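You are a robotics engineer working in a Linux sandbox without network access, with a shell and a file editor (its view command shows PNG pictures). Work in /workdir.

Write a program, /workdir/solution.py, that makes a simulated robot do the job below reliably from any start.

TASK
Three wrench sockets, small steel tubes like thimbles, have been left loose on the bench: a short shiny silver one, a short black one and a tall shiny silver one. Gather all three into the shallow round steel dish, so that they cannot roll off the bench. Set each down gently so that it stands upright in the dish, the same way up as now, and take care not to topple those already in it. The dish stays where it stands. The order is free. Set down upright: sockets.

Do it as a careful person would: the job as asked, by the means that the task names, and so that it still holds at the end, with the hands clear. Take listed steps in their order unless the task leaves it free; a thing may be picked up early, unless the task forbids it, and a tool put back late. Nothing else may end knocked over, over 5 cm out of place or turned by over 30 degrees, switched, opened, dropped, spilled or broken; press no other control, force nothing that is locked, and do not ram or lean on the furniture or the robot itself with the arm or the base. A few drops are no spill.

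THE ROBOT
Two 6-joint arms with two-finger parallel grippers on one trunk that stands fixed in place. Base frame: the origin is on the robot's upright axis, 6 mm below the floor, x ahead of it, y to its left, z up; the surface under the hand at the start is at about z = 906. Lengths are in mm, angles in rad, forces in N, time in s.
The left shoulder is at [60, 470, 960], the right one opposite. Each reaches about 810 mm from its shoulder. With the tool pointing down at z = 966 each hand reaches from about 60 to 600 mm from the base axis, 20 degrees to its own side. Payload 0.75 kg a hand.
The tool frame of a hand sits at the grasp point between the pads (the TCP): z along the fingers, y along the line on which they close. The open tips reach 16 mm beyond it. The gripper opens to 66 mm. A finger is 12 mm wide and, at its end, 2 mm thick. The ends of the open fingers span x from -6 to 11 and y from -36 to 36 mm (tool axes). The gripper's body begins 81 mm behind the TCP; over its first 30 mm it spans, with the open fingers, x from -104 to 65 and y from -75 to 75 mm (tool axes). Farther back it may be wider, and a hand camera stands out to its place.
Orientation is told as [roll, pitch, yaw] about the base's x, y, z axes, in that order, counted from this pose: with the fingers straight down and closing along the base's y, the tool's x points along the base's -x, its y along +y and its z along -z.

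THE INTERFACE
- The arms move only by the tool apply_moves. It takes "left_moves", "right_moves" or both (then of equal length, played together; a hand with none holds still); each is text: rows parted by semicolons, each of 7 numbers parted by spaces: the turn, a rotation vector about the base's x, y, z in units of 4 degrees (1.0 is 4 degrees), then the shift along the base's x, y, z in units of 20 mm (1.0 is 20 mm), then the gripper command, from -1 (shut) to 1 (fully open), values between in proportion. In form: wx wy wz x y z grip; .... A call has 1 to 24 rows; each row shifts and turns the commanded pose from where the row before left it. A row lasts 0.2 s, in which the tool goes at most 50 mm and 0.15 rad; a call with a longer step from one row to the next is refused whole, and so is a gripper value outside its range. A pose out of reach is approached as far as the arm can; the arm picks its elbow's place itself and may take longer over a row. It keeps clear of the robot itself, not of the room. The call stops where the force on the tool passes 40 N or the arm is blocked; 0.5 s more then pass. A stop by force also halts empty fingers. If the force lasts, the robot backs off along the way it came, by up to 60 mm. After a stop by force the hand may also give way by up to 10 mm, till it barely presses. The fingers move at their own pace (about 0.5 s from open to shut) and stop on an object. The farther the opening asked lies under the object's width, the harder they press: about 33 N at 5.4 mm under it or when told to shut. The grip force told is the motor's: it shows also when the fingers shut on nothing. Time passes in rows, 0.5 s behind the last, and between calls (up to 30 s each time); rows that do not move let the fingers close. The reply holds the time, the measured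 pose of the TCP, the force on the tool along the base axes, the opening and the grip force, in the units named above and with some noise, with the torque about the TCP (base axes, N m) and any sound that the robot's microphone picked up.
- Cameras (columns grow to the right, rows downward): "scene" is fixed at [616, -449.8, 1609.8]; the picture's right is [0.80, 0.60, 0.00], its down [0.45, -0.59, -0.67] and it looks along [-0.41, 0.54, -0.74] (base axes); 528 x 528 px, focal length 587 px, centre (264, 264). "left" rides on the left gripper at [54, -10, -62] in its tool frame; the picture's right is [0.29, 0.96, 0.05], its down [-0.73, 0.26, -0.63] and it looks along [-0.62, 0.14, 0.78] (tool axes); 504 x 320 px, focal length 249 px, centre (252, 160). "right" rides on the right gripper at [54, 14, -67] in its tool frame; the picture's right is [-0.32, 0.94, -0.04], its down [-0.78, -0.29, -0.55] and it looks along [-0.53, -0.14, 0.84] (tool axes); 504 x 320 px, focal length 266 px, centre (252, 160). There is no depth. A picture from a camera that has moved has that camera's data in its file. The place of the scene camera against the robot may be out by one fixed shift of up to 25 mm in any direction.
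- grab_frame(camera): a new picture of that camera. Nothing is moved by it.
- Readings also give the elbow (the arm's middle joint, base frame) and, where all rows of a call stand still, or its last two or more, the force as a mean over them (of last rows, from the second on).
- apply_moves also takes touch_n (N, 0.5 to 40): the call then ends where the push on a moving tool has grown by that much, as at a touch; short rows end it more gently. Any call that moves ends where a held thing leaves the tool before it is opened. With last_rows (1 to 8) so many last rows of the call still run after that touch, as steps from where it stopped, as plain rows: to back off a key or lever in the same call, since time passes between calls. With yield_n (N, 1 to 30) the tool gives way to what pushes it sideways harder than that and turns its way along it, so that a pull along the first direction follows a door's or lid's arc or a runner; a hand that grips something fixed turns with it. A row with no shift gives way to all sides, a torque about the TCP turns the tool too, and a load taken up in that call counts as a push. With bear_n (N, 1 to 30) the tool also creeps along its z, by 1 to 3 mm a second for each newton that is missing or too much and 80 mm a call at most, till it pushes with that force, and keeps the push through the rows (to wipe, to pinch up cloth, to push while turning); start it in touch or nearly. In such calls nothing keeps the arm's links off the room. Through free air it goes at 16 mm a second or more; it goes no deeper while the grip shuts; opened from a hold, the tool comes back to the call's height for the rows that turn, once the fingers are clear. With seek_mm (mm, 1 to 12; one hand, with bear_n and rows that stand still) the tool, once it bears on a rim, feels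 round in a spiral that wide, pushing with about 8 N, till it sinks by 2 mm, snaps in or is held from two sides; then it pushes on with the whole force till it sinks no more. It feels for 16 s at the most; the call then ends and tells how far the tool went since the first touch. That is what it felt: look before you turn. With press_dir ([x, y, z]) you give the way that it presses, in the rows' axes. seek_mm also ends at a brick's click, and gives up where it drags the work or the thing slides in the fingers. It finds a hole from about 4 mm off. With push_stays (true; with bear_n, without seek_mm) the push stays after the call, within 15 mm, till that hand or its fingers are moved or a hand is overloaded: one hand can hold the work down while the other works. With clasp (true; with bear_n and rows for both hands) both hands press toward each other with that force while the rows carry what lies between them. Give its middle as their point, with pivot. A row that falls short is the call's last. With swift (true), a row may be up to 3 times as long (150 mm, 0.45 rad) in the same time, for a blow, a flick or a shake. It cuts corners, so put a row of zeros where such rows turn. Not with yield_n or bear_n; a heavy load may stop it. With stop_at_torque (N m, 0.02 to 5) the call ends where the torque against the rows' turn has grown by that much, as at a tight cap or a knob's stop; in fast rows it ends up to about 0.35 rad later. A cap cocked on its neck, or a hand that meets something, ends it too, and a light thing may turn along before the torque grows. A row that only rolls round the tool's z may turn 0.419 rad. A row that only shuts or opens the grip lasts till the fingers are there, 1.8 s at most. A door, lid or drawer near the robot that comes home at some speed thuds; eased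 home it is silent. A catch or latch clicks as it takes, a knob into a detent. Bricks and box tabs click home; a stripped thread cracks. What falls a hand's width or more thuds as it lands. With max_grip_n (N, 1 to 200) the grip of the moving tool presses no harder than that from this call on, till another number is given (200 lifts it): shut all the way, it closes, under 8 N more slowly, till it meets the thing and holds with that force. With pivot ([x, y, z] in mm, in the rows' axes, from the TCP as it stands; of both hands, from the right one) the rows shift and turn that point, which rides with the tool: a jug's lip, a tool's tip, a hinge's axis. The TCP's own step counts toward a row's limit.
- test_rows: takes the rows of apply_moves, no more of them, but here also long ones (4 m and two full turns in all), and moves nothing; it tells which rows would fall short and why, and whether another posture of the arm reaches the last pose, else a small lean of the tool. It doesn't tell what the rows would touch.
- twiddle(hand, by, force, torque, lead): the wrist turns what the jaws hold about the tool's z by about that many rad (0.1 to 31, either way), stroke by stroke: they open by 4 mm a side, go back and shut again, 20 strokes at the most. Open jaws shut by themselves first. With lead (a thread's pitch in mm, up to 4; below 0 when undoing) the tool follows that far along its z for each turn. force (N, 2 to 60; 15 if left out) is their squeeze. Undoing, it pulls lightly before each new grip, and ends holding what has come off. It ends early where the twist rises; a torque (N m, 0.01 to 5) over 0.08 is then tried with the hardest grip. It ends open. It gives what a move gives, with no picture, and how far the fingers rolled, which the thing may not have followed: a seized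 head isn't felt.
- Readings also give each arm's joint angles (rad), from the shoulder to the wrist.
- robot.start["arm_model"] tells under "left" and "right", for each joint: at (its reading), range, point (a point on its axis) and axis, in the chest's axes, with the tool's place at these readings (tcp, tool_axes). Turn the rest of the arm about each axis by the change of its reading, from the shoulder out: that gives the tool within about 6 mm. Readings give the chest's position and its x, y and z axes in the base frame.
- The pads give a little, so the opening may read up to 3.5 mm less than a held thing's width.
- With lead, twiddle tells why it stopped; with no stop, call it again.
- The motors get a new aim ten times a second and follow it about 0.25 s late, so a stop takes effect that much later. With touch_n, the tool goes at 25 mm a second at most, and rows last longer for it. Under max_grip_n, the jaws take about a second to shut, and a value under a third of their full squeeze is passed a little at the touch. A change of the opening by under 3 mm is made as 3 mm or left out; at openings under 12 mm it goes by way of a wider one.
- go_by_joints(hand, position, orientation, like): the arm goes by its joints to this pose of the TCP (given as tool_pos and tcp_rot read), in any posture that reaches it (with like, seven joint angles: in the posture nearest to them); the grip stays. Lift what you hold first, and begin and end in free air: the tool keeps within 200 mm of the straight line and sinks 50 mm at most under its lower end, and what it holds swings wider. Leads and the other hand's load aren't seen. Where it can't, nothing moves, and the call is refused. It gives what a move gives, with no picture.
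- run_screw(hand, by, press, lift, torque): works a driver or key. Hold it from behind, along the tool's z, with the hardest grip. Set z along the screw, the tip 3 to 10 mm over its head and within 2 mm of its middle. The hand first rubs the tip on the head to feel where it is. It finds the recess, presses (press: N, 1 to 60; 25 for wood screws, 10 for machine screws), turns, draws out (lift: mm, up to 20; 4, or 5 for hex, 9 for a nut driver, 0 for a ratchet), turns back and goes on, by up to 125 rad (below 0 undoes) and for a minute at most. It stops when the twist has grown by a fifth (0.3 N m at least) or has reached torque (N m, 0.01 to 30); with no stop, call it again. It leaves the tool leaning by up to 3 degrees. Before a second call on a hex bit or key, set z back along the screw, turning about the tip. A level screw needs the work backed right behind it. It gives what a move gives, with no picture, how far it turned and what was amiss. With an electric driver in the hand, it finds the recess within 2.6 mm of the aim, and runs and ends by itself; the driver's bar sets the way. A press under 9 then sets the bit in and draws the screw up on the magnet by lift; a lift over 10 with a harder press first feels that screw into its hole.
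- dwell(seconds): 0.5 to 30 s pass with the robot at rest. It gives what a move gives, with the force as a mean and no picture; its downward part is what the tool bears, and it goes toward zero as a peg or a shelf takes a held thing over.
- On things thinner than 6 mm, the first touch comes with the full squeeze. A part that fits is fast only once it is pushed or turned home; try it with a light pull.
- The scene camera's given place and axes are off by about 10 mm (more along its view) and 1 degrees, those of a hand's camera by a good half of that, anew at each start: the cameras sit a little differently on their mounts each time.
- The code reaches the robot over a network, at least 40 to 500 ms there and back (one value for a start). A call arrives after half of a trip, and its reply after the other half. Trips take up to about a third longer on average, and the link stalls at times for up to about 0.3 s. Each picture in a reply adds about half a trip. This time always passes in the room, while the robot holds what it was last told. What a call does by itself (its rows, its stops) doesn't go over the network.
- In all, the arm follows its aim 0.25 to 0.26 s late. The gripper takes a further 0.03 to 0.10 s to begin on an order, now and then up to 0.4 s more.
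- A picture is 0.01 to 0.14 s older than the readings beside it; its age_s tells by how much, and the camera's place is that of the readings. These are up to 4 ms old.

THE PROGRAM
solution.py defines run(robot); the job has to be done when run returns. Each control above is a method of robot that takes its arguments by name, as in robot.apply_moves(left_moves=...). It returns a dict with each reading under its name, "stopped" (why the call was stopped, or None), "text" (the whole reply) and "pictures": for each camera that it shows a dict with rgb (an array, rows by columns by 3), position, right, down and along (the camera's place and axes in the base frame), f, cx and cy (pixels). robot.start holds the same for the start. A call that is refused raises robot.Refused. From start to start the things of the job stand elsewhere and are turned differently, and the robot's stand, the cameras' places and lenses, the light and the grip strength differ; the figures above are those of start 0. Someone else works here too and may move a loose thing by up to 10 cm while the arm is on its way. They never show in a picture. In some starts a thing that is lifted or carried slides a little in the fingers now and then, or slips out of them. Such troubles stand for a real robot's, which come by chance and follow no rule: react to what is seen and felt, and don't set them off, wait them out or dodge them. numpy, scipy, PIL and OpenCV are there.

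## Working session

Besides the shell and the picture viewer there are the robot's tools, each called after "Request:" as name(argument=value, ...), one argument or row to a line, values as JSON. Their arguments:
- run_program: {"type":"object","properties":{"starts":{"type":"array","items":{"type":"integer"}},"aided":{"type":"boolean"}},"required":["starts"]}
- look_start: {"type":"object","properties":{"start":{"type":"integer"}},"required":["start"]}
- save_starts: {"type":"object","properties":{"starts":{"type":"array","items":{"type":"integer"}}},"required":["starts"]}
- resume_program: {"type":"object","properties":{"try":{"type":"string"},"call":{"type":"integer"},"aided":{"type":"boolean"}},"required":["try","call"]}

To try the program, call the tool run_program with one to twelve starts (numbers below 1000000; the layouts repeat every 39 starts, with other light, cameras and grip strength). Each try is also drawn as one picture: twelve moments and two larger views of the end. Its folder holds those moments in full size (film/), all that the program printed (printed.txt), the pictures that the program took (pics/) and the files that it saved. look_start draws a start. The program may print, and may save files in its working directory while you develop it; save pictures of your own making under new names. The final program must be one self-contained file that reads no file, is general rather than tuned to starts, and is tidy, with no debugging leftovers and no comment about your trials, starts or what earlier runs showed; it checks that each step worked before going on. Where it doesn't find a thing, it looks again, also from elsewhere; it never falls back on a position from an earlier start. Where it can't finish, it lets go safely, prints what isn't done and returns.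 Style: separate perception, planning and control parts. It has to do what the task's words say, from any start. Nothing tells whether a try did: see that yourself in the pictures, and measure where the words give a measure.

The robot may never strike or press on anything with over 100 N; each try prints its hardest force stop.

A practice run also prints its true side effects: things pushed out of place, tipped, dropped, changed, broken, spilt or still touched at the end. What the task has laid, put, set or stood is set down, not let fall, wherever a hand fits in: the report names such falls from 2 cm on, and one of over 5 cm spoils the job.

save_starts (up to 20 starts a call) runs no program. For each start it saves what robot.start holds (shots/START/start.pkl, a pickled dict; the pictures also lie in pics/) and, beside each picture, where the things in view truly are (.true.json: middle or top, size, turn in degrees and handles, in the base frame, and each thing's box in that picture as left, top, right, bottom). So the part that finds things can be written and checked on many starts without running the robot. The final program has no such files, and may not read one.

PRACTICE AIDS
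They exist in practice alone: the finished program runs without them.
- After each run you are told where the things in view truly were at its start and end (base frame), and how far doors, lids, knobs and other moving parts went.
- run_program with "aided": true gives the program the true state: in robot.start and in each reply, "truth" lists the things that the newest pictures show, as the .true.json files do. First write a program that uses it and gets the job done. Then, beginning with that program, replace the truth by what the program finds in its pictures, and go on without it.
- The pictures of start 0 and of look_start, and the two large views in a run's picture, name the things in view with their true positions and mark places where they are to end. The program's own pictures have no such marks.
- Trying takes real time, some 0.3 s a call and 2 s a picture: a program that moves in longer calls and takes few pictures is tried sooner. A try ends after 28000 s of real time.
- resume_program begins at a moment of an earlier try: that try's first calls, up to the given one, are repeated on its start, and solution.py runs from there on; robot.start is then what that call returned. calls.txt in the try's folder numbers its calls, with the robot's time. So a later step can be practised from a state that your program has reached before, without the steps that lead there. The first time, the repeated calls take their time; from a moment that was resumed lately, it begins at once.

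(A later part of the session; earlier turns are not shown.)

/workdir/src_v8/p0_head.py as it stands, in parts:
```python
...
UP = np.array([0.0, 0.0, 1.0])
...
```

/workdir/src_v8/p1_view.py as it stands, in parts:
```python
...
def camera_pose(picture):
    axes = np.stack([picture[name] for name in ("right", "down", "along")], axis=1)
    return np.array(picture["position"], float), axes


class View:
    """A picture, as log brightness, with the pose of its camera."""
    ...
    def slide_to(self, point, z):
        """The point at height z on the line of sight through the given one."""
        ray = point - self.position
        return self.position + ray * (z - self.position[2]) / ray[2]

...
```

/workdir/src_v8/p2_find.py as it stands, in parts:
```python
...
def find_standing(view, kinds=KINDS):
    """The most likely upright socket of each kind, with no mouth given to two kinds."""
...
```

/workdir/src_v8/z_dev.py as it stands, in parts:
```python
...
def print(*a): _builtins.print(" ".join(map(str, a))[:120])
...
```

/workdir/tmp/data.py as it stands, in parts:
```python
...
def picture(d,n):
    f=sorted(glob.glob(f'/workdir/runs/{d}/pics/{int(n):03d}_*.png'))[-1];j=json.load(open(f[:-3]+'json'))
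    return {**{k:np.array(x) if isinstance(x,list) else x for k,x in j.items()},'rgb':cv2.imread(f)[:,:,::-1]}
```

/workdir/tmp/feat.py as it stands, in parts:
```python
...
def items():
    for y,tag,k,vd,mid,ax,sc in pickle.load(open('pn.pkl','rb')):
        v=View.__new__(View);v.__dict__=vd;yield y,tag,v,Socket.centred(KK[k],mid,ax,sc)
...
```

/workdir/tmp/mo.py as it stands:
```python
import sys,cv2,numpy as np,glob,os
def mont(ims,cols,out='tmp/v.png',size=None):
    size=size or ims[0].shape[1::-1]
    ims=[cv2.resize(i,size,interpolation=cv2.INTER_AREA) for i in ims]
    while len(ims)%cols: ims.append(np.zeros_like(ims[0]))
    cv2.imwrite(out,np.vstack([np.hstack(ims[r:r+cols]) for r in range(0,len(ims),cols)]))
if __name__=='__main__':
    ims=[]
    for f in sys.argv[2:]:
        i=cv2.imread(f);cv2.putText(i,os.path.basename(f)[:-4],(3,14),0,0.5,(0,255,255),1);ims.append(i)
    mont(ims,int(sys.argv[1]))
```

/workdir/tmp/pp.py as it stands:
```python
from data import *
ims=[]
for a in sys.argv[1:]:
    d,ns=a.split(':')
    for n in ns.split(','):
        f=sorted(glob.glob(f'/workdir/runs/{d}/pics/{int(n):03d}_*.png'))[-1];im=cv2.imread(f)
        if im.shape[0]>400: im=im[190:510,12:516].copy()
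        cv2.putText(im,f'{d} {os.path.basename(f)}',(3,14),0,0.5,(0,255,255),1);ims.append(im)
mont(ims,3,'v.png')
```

Request:
run_program(
  starts=[29,30,31,32,33,34,35,36,37,38],
)

```text
start 29: the program ran to its end; ended at 234 s after 160 calls; force stops 0; side effects: none; picture: runs/037_start29/film.png
truly, at the start (base frame, mm): 21 mm socket middle [526.0, 231.0, 916.0], turned -96.0 degrees; parts dish middle [475.0, 30.0, 914.0], turned 10.0 degrees; 22 mm impact socket middle [395.0, -146.0, 917.0], turned -93.0 degrees; 24 mm deep socket middle [377.0, 90.0, 931.0], turned -137.0 degrees; shop sponge middle [422.0, 974.0, 917.0]; 68 mm wheel bearing middle [647.0, 815.0, 910.0], turned -70.0 degrees; tool battery middle [632.0, -94.0, 931.0], turned -105.0 degrees; 68 mm wheel bearing middle [664.0, 704.0, 910.0], turned -33.0 degrees
truly, at the end (base frame, mm): 21 mm socket middle [463.0, 54.0, 920.0], turned -104.0 degrees; parts dish middle [476.0, 30.0, 914.0], turned 10.0 degrees; 22 mm impact socket middle [462.0, 6.0, 920.0], turned -97.0 degrees; 24 mm deep socket middle [505.0, 29.0, 935.0], turned -139.0 degrees; rubber mallet middle [489.0, -591.0, 927.0], turned -88.0 degrees
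truly, parts that move: vent button slides from 0 (shut) to 4 (open) mm: -0 at the start, -0 to -0 on the way, -0 at the end; cap tester pump turns from 0 (shut) to 32 (open) degrees: -0 at the start, -0 to -0 on the way, -0 at the end; bulb test button slides from 0 (shut) to 4 (open) mm: -0 at the start, -0 to -0 on the way, -0 at the end; spark button slides from 0 (shut) to 4 (open) mm: -0 at the start, -0 to -0 on the way, -0 at the end; blast button slides from 0 (shut) to 4 (open) mm: -0 at the start, -0 to -0 on the way, -0 at the end
Looking again: the tall silver socket is not where it was.

start 30: the program ran to its end; ended at 210 s after 154 calls; force stops 0; side effects: none; picture: runs/037_start30/film.png
truly, at the start (base frame, mm): 21 mm socket middle [436.0, 150.0, 924.0], turned 164.0 degrees; parts dish middle [517.0, -43.0, 921.0], turned 8.0 degrees; 22 mm impact socket middle [444.0, -141.0, 924.0], turned -102.0 degrees; 24 mm deep socket middle [373.0, 38.0, 938.0], turned 147.0 degrees; tool battery middle [628.0, -199.0, 938.0], turned -53.0 degrees
truly, at the end (base frame, mm): 21 mm socket middle [497.0, -22.0, 927.0], turned 145.0 degrees; parts dish middle [517.0, -43.0, 921.0], turned 8.0 degrees; 22 mm impact socket middle [549.0, -34.0, 928.0], turned -98.0 degrees; 24 mm deep socket middle [519.0, -72.0, 942.0], turned 131.0 degrees; tool battery middle [647.0, -315.0, 938.0], turned -63.0 degrees

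start 31: the program ran to its end; ended at 285 s after 225 calls; force stops 0; side effects: none; picture: runs/037_start31/film.png
truly, at the start (base frame, mm): 21 mm socket middle [413.0, 120.0, 913.0], turned -66.0 degrees; parts dish middle [483.0, 20.0, 912.0], turned -10.0 degrees; 22 mm impact socket middle [386.0, -214.0, 913.0], turned -106.0 degrees; 24 mm deep socket middle [334.0, -56.0, 928.0], turned 57.0 degrees; shop sponge middle [408.0, 935.0, 913.0]; 68 mm wheel bearing middle [649.0, 659.0, 906.0], turned -93.0 degrees; tool battery middle [636.0, -256.0, 928.0], turned -77.0 degrees; 68 mm wheel bearing middle [681.0, 736.0, 906.0], turned -72.0 degrees; tool battery middle [655.0, -104.0, 928.0], turned -80.0 degrees; 68 mm wheel bearing middle [685.0, 826.0, 906.0], turned -92.0 degrees; radiator cap middle [649.0, -5.0, 903.0], turned -138.0 degrees; sanding block middle [620.0, 988.0, 911.0], turned -12.0 degrees
truly, at the end (base frame, mm): 21 mm socket middle [509.0, 4.0, 917.0], turned -77.0 degrees; parts dish middle [481.0, 19.0, 912.0], turned -10.0 degrees; 22 mm impact socket middle [459.0, -4.0, 917.0], turned -86.0 degrees; 24 mm deep socket middle [484.0, 49.0, 932.0], turned 82.0 degrees; rubber mallet middle [506.0, -636.0, 923.0], turned -37.0 degrees
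truly, parts that move: bulb test button slides from 0 (shut) to 4 (open) mm: -0 at the start, -0 to -0 on the way, -0 at the end; vent button slides from 0 (shut) to 4 (open) mm: -0 at the start, -0 to -0 on the way, -0 at the end
Looking again: the black socket has left the fingers.

start 32: the program ran to its end; ended at 187 s after 176 calls; force stops 0; side effects: none; picture: runs/037_start32/film.png
truly, at the start (base frame, mm): 21 mm socket middle [388.0, 174.0, 910.0], turned -76.0 degrees; parts dish middle [532.0, 92.0, 909.0], turned 123.0 degrees; 22 mm impact socket middle [404.0, -217.0, 910.0], turned -92.0 degrees; 24 mm deep socket middle [363.0, 93.0, 925.0], turned 134.0 degrees
truly, at the end (base frame, mm): 21 mm socket middle [547.0, 61.0, 914.0], turned -69.0 degrees; parts dish middle [533.0, 92.0, 909.0], turned 123.0 degrees; 22 mm impact socket middle [503.0, 102.0, 914.0], turned -58.0 degrees; 24 mm deep socket middle [557.0, 112.0, 929.0], turned 148.0 degrees
truly, parts that move: vent button slides from 0 (shut) to 4 (open) mm: -0 at the start, -0 to -0 on the way, -0 at the end

start 33: the program ran to its end; ended at 277 s after 208 calls; force stops 0; side effects: none; picture: runs/037_start33/film.png
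truly, at the start (base frame, mm): 21 mm socket middle [510.0, 240.0, 911.0], turned -124.0 degrees; parts dish middle [522.0, 70.0, 910.0], turned -54.0 degrees; 22 mm impact socket middle [580.0, -178.0, 911.0], turned -79.0 degrees; 24 mm deep socket middle [368.0, 37.0, 926.0], turned 160.0 degrees
truly, at the end (base frame, mm): 21 mm socket middle [555.0, 63.0, 915.0], turned -142.0 degrees; parts dish middle [522.0, 70.0, 910.0], turned -53.0 degrees; 22 mm impact socket middle [515.0, 98.0, 915.0], turned -48.0 degrees; 24 mm deep socket middle [501.0, 45.0, 930.0], turned 166.0 degrees
Looking again: the short silver socket is not where it was.

start 34: the program ran to its end; ended at 268 s after 198 calls; force stops 0; side effects: none; picture: runs/037_start34/film.png
truly, at the start (base frame, mm): 21 mm socket middle [321.0, 151.0, 917.0], turned -110.0 degrees; parts dish middle [497.0, 66.0, 916.0], turned 17.0 degrees; 22 mm impact socket middle [502.0, -93.0, 917.0], turned 74.0 degrees; 24 mm deep socket middle [249.0, 126.0, 932.0], turned -4.0 degrees; tool battery middle [609.0, -41.0, 932.0], turned -59.0 degrees; radiator cap middle [640.0, 114.0, 907.0], turned -100.0 degrees; tool battery middle [628.0, -211.0, 932.0], turned -62.0 degrees; tail lamp bulb middle [652.0, 339.0, 924.0], turned -59.0 degrees; tail lamp bulb middle [695.0, 208.0, 924.0], turned -81.0 degrees
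truly, at the end (base frame, mm): 21 mm socket middle [490.0, 94.0, 921.0], turned -109.0 degrees; parts dish middle [497.0, 65.0, 916.0], turned 17.0 degrees; 22 mm impact socket middle [529.0, 54.0, 921.0], turned 110.0 degrees; 24 mm deep socket middle [478.0, 42.0, 936.0], turned 11.0 degrees
truly, parts that move: bulb test button slides from 0 (shut) to 4 (open) mm: -0 at the start, -0 to -0 on the way, -0 at the end
Looking again: the black socket is not where it was.

start 35: the program ran to its end; ended at 182 s after 155 calls; force stops 0; side effects: none; picture: runs/037_start35/film.png
truly, at the start (base frame, mm): 21 mm socket middle [399.0, 200.0, 927.0], turned 36.0 degrees; parts dish middle [511.0, 119.0, 926.0], turned -85.0 degrees; 22 mm impact socket middle [391.0, -75.0, 927.0], turned -58.0 degrees; 24 mm deep socket middle [309.0, 157.0, 941.0], turned 120.0 degrees; rubber mallet middle [558.0, -578.0, 938.0], turned -84.0 degrees; tail lamp bulb middle [700.0, 358.0, 934.0], turned -64.0 degrees; radiator cap middle [681.0, 122.0, 916.0], turned -98.0 degrees; tail lamp bulb middle [725.0, 234.0, 934.0], turned -106.0 degrees
truly, at the end (base frame, mm): 21 mm socket middle [483.0, 129.0, 931.0], turned 42.0 degrees; parts dish middle [511.0, 119.0, 926.0], turned -85.0 degrees; 22 mm impact socket middle [519.0, 85.0, 931.0], turned -59.0 degrees; 24 mm deep socket middle [531.0, 147.0, 946.0], turned 139.0 degrees; rubber mallet middle [558.0, -578.0, 938.0], turned -84.0 degrees
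Looking again: the short silver socket is not where it was.

start 36: the program ran to its end; ended at 217 s after 157 calls; force stops 0; side effects: none; picture: runs/037_start36/film.png
truly, at the start (base frame, mm): 21 mm socket middle [367.0, 169.0, 924.0], turned -82.0 degrees; parts dish middle [472.0, 46.0, 922.0], turned -11.0 degrees; 22 mm impact socket middle [516.0, -146.0, 924.0], turned 107.0 degrees; 24 mm deep socket middle [336.0, -59.0, 939.0], turned -86.0 degrees; tool battery middle [661.0, -209.0, 939.0], turned -105.0 degrees
truly, at the end (base frame, mm): 21 mm socket middle [500.0, 30.0, 928.0], turned -85.0 degrees; parts dish middle [472.0, 46.0, 922.0], turned -11.0 degrees; 22 mm impact socket middle [454.0, 23.0, 928.0], turned 134.0 degrees; 24 mm deep socket middle [470.0, 74.0, 943.0], turned -68.0 degrees
Looking again: the short silver socket is not where it was.

start 37: the program ran to its end; ended at 283 s after 184 calls; force stops 0; side effects: none; picture: runs/037_start37/film.png
truly, at the start (base frame, mm): 21 mm socket middle [425.0, 300.0, 925.0], turned -124.0 degrees; parts dish middle [487.0, 173.0, 923.0], turned 119.0 degrees; 22 mm impact socket middle [515.0, -85.0, 926.0], turned 34.0 degrees; 24 mm deep socket middle [292.0, 121.0, 940.0], turned 2.0 degrees; tail lamp bulb middle [686.0, 239.0, 933.0], turned -140.0 degrees; rubber mallet middle [605.0, -609.0, 936.0], turned -83.0 degrees
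truly, at the end (base frame, mm): 21 mm socket middle [520.0, 170.0, 929.0], turned -121.0 degrees; parts dish middle [487.0, 172.0, 923.0], turned 119.0 degrees; 22 mm impact socket middle [476.0, 197.0, 929.0], turned 73.0 degrees; 24 mm deep socket middle [474.0, 145.0, 944.0], turned 18.0 degrees
truly, parts that move: vent button slides from 0 (shut) to 4 (open) mm: -0 at the start, -0 to -0 on the way, -0 at the end

start 38: the program ran to its end; ended at 222 s after 185 calls; force stops 0; side effects: none; picture: runs/037_start38/film.png
truly, at the start (base frame, mm): 21 mm socket middle [382.0, 171.0, 913.0], turned 0.0 degrees; parts dish middle [532.0, -60.0, 913.0], turned -81.0 degrees; 22 mm impact socket middle [393.0, -215.0, 913.0], turned -116.0 degrees; 24 mm deep socket middle [292.0, -57.0, 928.0], turned 134.0 degrees; tool battery middle [676.0, -218.0, 928.0], turned -90.0 degrees; tool battery middle [651.0, -324.0, 928.0], turned -89.0 degrees
truly, at the end (base frame, mm): 21 mm socket middle [541.0, -24.0, 917.0], turned -9.0 degrees; parts dish middle [532.0, -60.0, 913.0], turned -81.0 degrees; 22 mm impact socket middle [500.0, -67.0, 917.0], turned -109.0 degrees; 24 mm deep socket middle [548.0, -88.0, 932.0], turned 130.0 degrees; tool battery middle [651.0, -324.0, 928.0], turned -89.0 degrees
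Looking again: the tall silver socket is not where it was.
```

```bash
cd /workdir/tmp; python3 - <<'E'
import glob,cv2,numpy as np
ims=[]
for s in range(29,39):
    f=[x for x in sorted(glob.glob(f'/workdir/runs/037_start{s}/pics/*.png')) if 'scene' not in x][-1]
    im=cv2.imread(f)[0:250,140:400];im=cv2.resize((255*(im/255.)**0.7).astype(np.uint8),None,fx=1.3,fy=1.3,interpolation=cv2.INTER_CUBIC)
    cv2.putText(im,f'{s} {f.split("/")[-1]}',(3,14),0,0.5,(0,255,255),1);ims.append(im)
cv2.imwrite('v.png',np.vstack([np.hstack(ims[:5]),np.hstack(ims[5:])]))
E
cd ..; for s in 29 30 31 32 33 34 35 36 37 38; do echo "== $s"; cat runs/037_start$s/printed.txt; done; ls runs/037_start31; ls runs/037_start31/pics | grep png | tr '\n' ' '; cut -c1-170 runs/037_start31/calls.txt | sed -n '1,3p;95,125p'
```

```text
== 29
Looking again: the tall silver socket is not where it was.
== 30
== 31
Looking again: the black socket has left the fingers.
== 32
== 33
Looking again: the short silver socket is not where it was.
== 34
Looking again: the black socket is not where it was.
== 35
Looking again: the short silver socket is not where it was.
== 36
Looking again: the short silver socket is not where it was.
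== 37
== 38
Looking again: the tall silver socket is not where it was.
calls.txt
film
film.png
pics
printed.txt
solution.py
000_left.png 000_right.png 000_scene.png 004_scene.png 008_left.png 010_left.png 013_scene.png 016_left.png 018_left.png 020_left.png 025_left.png 029_left.png 031_left.png 034_left.png 035_scene.png 038_left.png 042_left.png 060_left.png 061_scene.png 071_left.png 073_left.png 075_left.png 077_left.png 082_left.png 084_left.png 088_left.png 089_scene.png 092_left.png 097_left.png 116_left.png 117_scene.png 124_right.png 126_right.png 128_right.png 130_right.png 134_right.png 137_right.png 139_right.png 142_right.png 147_right.png 161_left.png 165_right.png 167_scene.png 169_right.png 172_right.png 174_right.png 177_right.png 181_right.png 183_right.png 186_right.png 207_right.png 208_scene.png 215_right.png 217_right.png 219_right.png 221_right.png 224_right.png 228_right.png 230_right.png 233_right.png 236_right.png 255_right.png 1 2.9 s apply_moves
2 5.7 s apply_moves
3 5.8 s grab_frame
95 115.1 s apply_moves
96 116.1 s apply_moves
97 117.3 s apply_moves
98 117.4 s grab_frame
99 117.7 s grab_frame
100 123.4 s apply_moves
101 128.8 s apply_moves
102 133.2 s apply_moves
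103 136.0 s apply_moves
104 136.1 s grab_frame
105 137.4 s apply_moves
106 137.5 s grab_frame
107 138.6 s apply_moves
108 138.8 s grab_frame
109 139.7 s apply_moves
110 139.8 s grab_frame
111 140.7 s apply_moves
112 141.5 s apply_moves
113 142.3 s apply_moves
114 142.4 s grab_frame
115 143.8 s apply_moves
116 143.9 s grab_frame
117 145.0 s apply_moves
118 145.1 s grab_frame
119 146.2 s apply_moves
120 150.2 s apply_moves
121 150.3 s grab_frame
122 151.5 s apply_moves
123 152.3 s apply_moves
124 153.1 s apply_moves
125 153.2 s grab_frame
```

View /workdir/tmp/v.png

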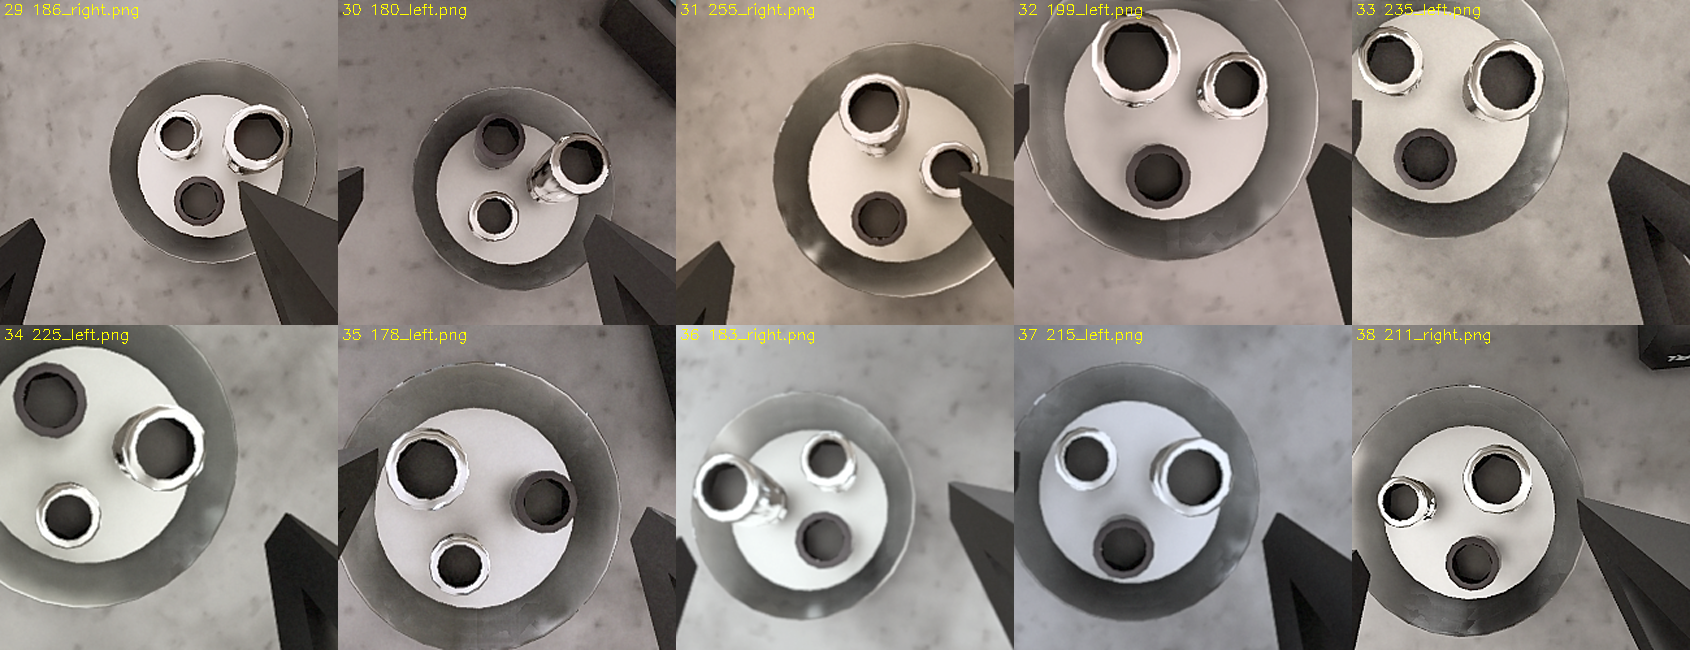

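View /workdir/runs/037_start31/film.png

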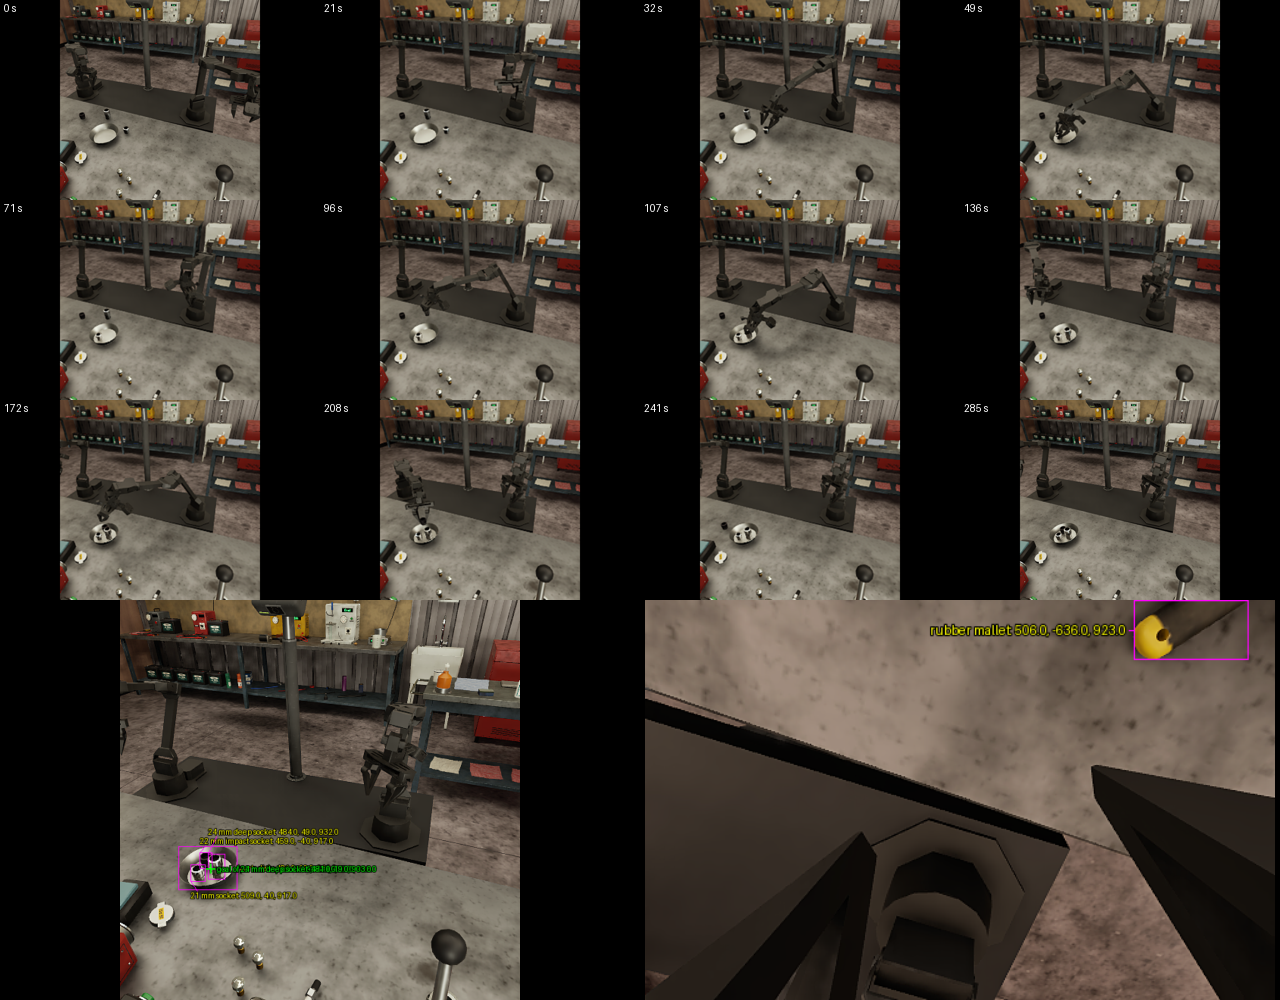

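```bash
cd /workdir/tmp; python3 pp.py 037_start31:139,142,147,161,165,207; cp v.png v31.png; python3 - <<'E'
from data import *
ims=[]
for s in (29,33,34,35,36,38):
    fs=[x for x in sorted(glob.glob(f'/workdir/runs/037_start{s}/pics/*.png'))]
    print(s,' '.join(os.path.basename(f)[:5] for f in fs[:22]))
    sc=[f for f in fs if 'scene' in f][1:4]
    for f in sc:
        pic=picture(f'037_start{s}',os.path.basename(f)[:3]);p,ax=camera_pose(pic);v=View(pic,p-903*UP,ax)
        print('  ',os.path.basename(f),{k.name[:5]:v.slide_to(x.top,k.height)[:2].round().tolist() for k,x in find_standing(v).items()})
E
```

```text
29 000_l 000_r 000_s 004_s 008_l 011_l 015_s 019_l 021_l 024_l 025_s 036_l 038_l 040_l 044_l 048_l 050_l 053_l 054_s 057_l 062_l 083_l
   004_scene.png {'short': [528.0, 246.0], 'black': [397.0, -132.0], 'tall ': [379.0, 103.0]}
   015_scene.png {'short': [528.0, 246.0], 'black': [397.0, -132.0], 'tall ': [379.0, 104.0]}
   025_scene.png {'short': [528.0, 246.0], 'black': [397.0, -132.0]}
33 000_l 000_r 000_s 004_s 008_l 010_l 014_s 022_l 024_l 026_l 030_l 031_s 033_l 036_s 039_l 041_l 043_l 046_l 048_l 052_l 055_l 057_l
   004_scene.png {'short': [523.0, 247.0], 'black': [600.0, -176.0], 'tall ': [383.0, 43.0]}
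   014_scene.png {'short': [523.0, 247.0], 'black': [600.0, -176.0], 'tall ': [383.0, 43.0]}
   031_scene.png {'short': [445.0, 305.0], 'tall ': [383.0, 43.0]}
34 000_l 000_r 000_s 005_s 007_l 010_l 013_s 019_r 021_r 023_r 025_r 030_r 033_r 036_r 037_s 059_r 060_s 070_l 072_l 074_l 078_l 079_s
   005_scene.png {'short': [302.0, 145.0], 'black': [489.0, -106.0], 'tall ': [227.0, 120.0]}
   013_scene.png {'short': [302.0, 145.0], 'black': [489.0, -106.0], 'tall ': [227.0, 120.0]}
   037_scene.png {'short': [302.0, 145.0], 'black': [474.0, -105.0], 'tall ': [227.0, 120.0]}
35 000_l 000_r 000_s 002_s 004_l 007_l 010_s 013_l 015_l 017_l 019_l 026_l 029_l 032_l 033_s 036_l 042_l 060_l 061_s 063_l 066_l 068_l
   002_scene.png {'short': [363.0, 229.0], 'black': [357.0, -55.0], 'tall ': [270.0, 187.0]}
   010_scene.png {'short': [363.0, 229.0], 'black': [357.0, -55.0], 'tall ': [270.0, 187.0]}
   033_scene.png {'short': [363.0, 229.0], 'black': [339.0, -20.0]}
36 000_l 000_r 000_s 004_s 006_l 009_l 012_s 020_l 022_l 024_l 028_l 029_s 031_l 034_s 037_l 039_l 041_l 044_l 046_l 049_l 053_l 055_l
   004_scene.png {'short': [369.0, 167.0], 'black': [517.0, -149.0], 'tall ': [336.0, -62.0]}
   012_scene.png {'short': [369.0, 167.0], 'black': [517.0, -149.0], 'tall ': [336.0, -62.0]}
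   029_scene.png {'short': [358.0, 93.0], 'black': [517.0, -149.0], 'tall ': [336.0, -62.0]}
38 000_l 000_r 000_s 004_s 006_r 009_r 012_s 015_l 017_l 019_l 023_l 026_l 028_l 031_l 032_s 054_l 055_s 060_r 062_r 064_r 066_r 071_r
   004_scene.png {'short': [373.0, 199.0], 'black': [383.0, -183.0], 'tall ': [283.0, -27.0]}
   012_scene.png {'short': [373.0, 199.0], 'black': [383.0, -183.0], 'tall ': [283.0, -27.0]}
   032_scene.png {'black': [383.0, -183.0], 'tall ': [283.0, -27.0]}
```

View /workdir/tmp/v31.png

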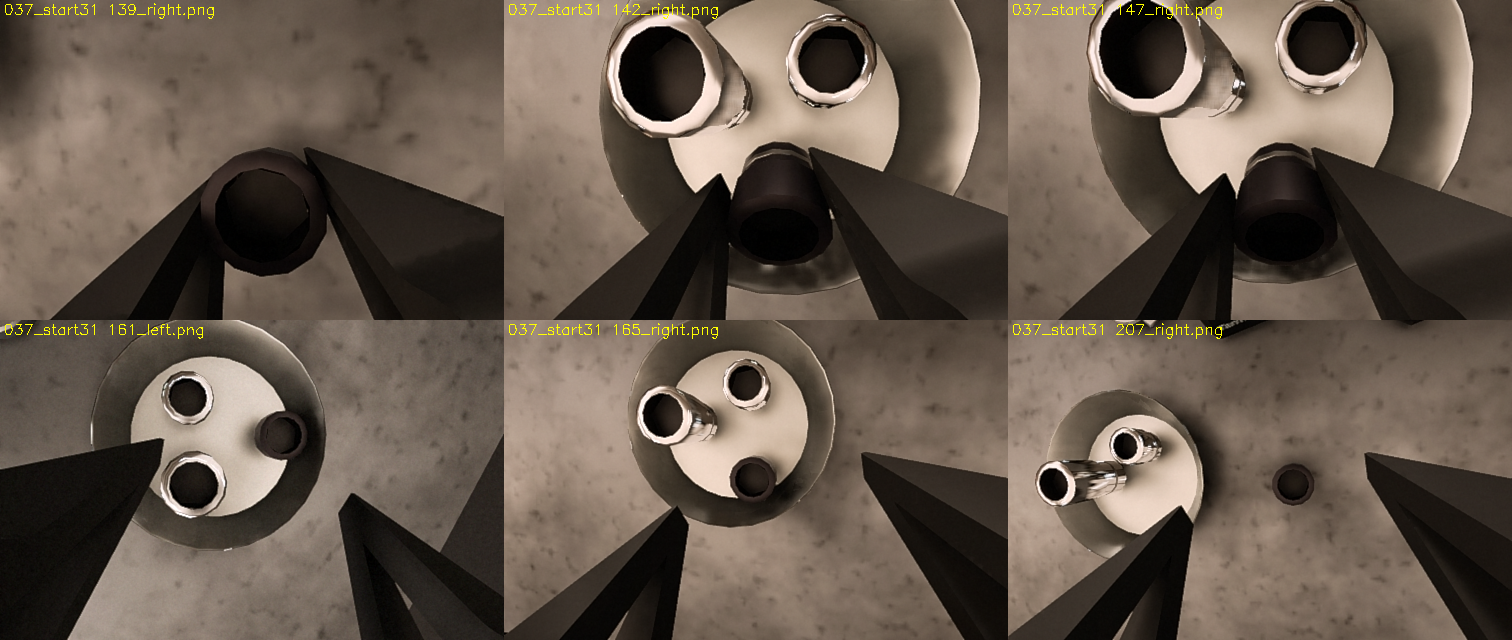

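```bash
cd /workdir/tmp; for s in 29 34 35 38; do echo $s $(ls ../runs/037_start$s/pics | grep png | cut -c1-5 | tr '\n' ' '); done
```

```text
29 000_l 000_r 000_s 004_s 008_l 011_l 015_s 019_l 021_l 024_l 025_s 036_l 038_l 040_l 044_l 048_l 050_l 053_l 054_s 057_l 062_l 083_l 084_s 095_l 098_l 100_l 102_l 106_l 108_l 111_l 112_s 115_l 118_l 137_l 138_s 143_r 145_r 147_r 149_r 153_r 155_r 158_r 161_r 166_r 186_r
34 000_l 000_r 000_s 005_s 007_l 010_l 013_s 019_r 021_r 023_r 025_r 030_r 033_r 036_r 037_s 059_r 060_s 070_l 072_l 074_l 078_l 079_s 081_l 084_l 086_l 089_l 094_l 096_l 099_l 100_s 103_l 108_l 129_l 130_s 132_l 134_l 136_l 139_l 143_l 146_l 149_l 150_s 153_l 157_l 177_l 178_s 185_l 187_l 189_l 191_l 196_l 198_l 200_l 203_l 208_l 225_l
35 000_l 000_r 000_s 002_s 004_l 007_l 010_s 013_l 015_l 017_l 019_l 026_l 029_l 032_l 033_s 036_l 042_l 060_l 061_s 063_l 066_l 068_l 070_l 075_l 078_l 080_l 081_s 084_l 087_l 107_l 108_s 116_l 118_l 120_l 124_l 126_l 129_s 131_l 133_l 136_l 138_l 141_l 146_l 148_l 150_l 153_l 159_l 178_l
38 000_l 000_r 000_s 004_s 006_r 009_r 012_s 015_l 017_l 019_l 023_l 026_l 028_l 031_l 032_s 054_l 055_s 060_r 062_r 064_r 066_r 071_r 073_r 077_r 078_s 081_r 086_r 108_r 109_s 111_r 114_r 116_r 117_s 125_r 128_r 130_r 132_r 136_r 138_r 141_r 142_s 145_r 147_r 166_r 167_s 169_r 171_r 173_r 175_r 180_r 182_r 184_r 188_r 192_r 211_r
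```

```bash
cd /workdir/tmp; python3 - <<'E'
from data import *
for s,ns in ((29,(15,25)),(34,(60,79)),(35,(108,129)),(38,(109,117))):
    for n in ns:
        pic=picture(f'037_start{s}',n);p,ax=camera_pose(pic);v=View(pic,p-903*UP,ax)
        print(s,n,{k.name[:5]:v.slide_to(x.top,k.height)[:2].round().tolist() for k,x in find_standing(v).items()})
E
python3 pp.py 037_start29:19,21,24 037_start34:72,74,78 037_start35:120,124,126 037_start38:111,114,116; cd ..; md5sum solution.py runs/037_start38/solution.py; tail -8 solution.py
```

```text
29 15 {'short': [528.0, 246.0], 'black': [397.0, -132.0], 'tall ': [379.0, 104.0]}
29 25 {'short': [528.0, 246.0], 'black': [397.0, -132.0]}
34 60 {'short': [302.0, 145.0], 'black': [386.0, -58.0], 'tall ': [227.0, 120.0]}
34 79 {'black': [394.0, -150.0]}
35 108 {'short': [363.0, 229.0], 'black': [487.0, 116.0], 'tall ': [500.0, 180.0]}
35 129 {'short': [330.0, 138.0], 'black': [487.0, 116.0], 'tall ': [500.0, 181.0]}
38 109 {'short': [530.0, 1.0], 'tall ': [283.0, -27.0]}
38 117 {'short': [530.0, 1.0], 'tall ': [308.0, -102.0]}
8bec40eb962d3d68f6c22e6d938711b7  solution.py
8bec40eb962d3d68f6c22e6d938711b7  runs/037_start38/solution.py
        for kind in self.bench.waiting():
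            print(f"Not done: the {kind.name} does not stand in the dish.")


def run(robot):
    job = Job(robot)
    job.work()
    job.finish()
```

View /workdir/tmp/v.png

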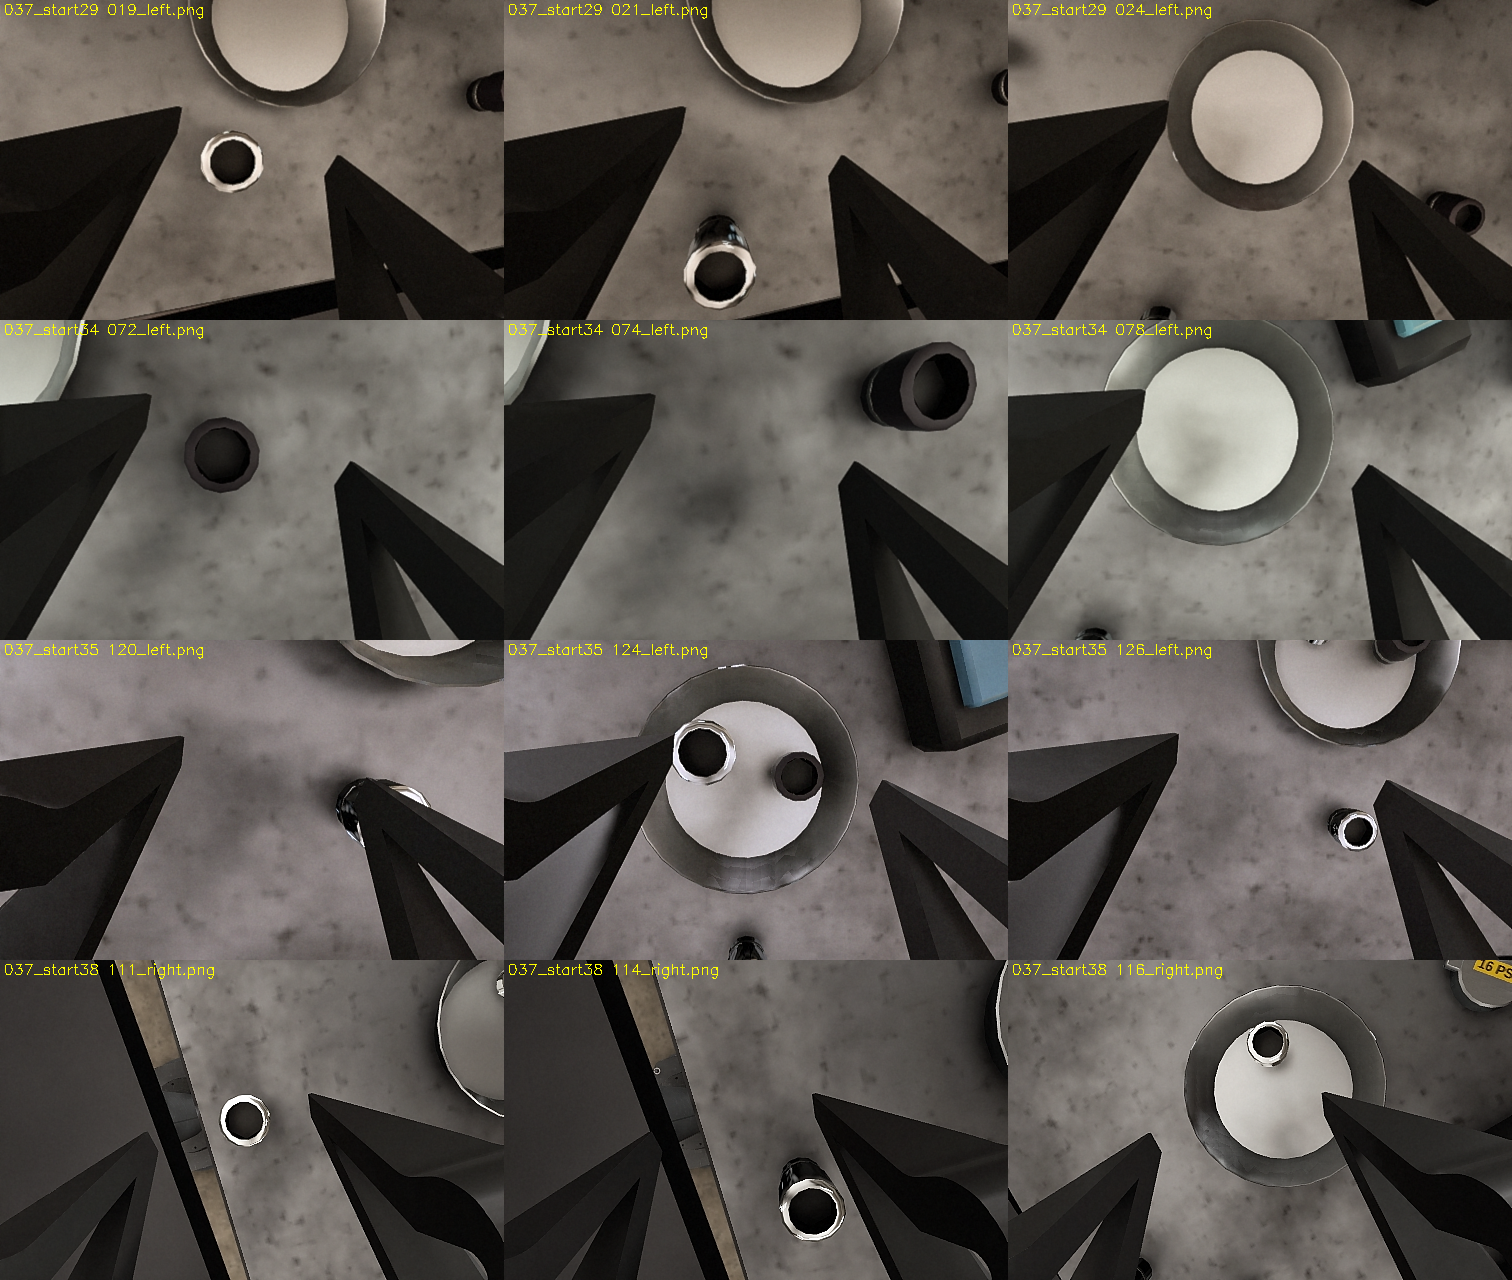

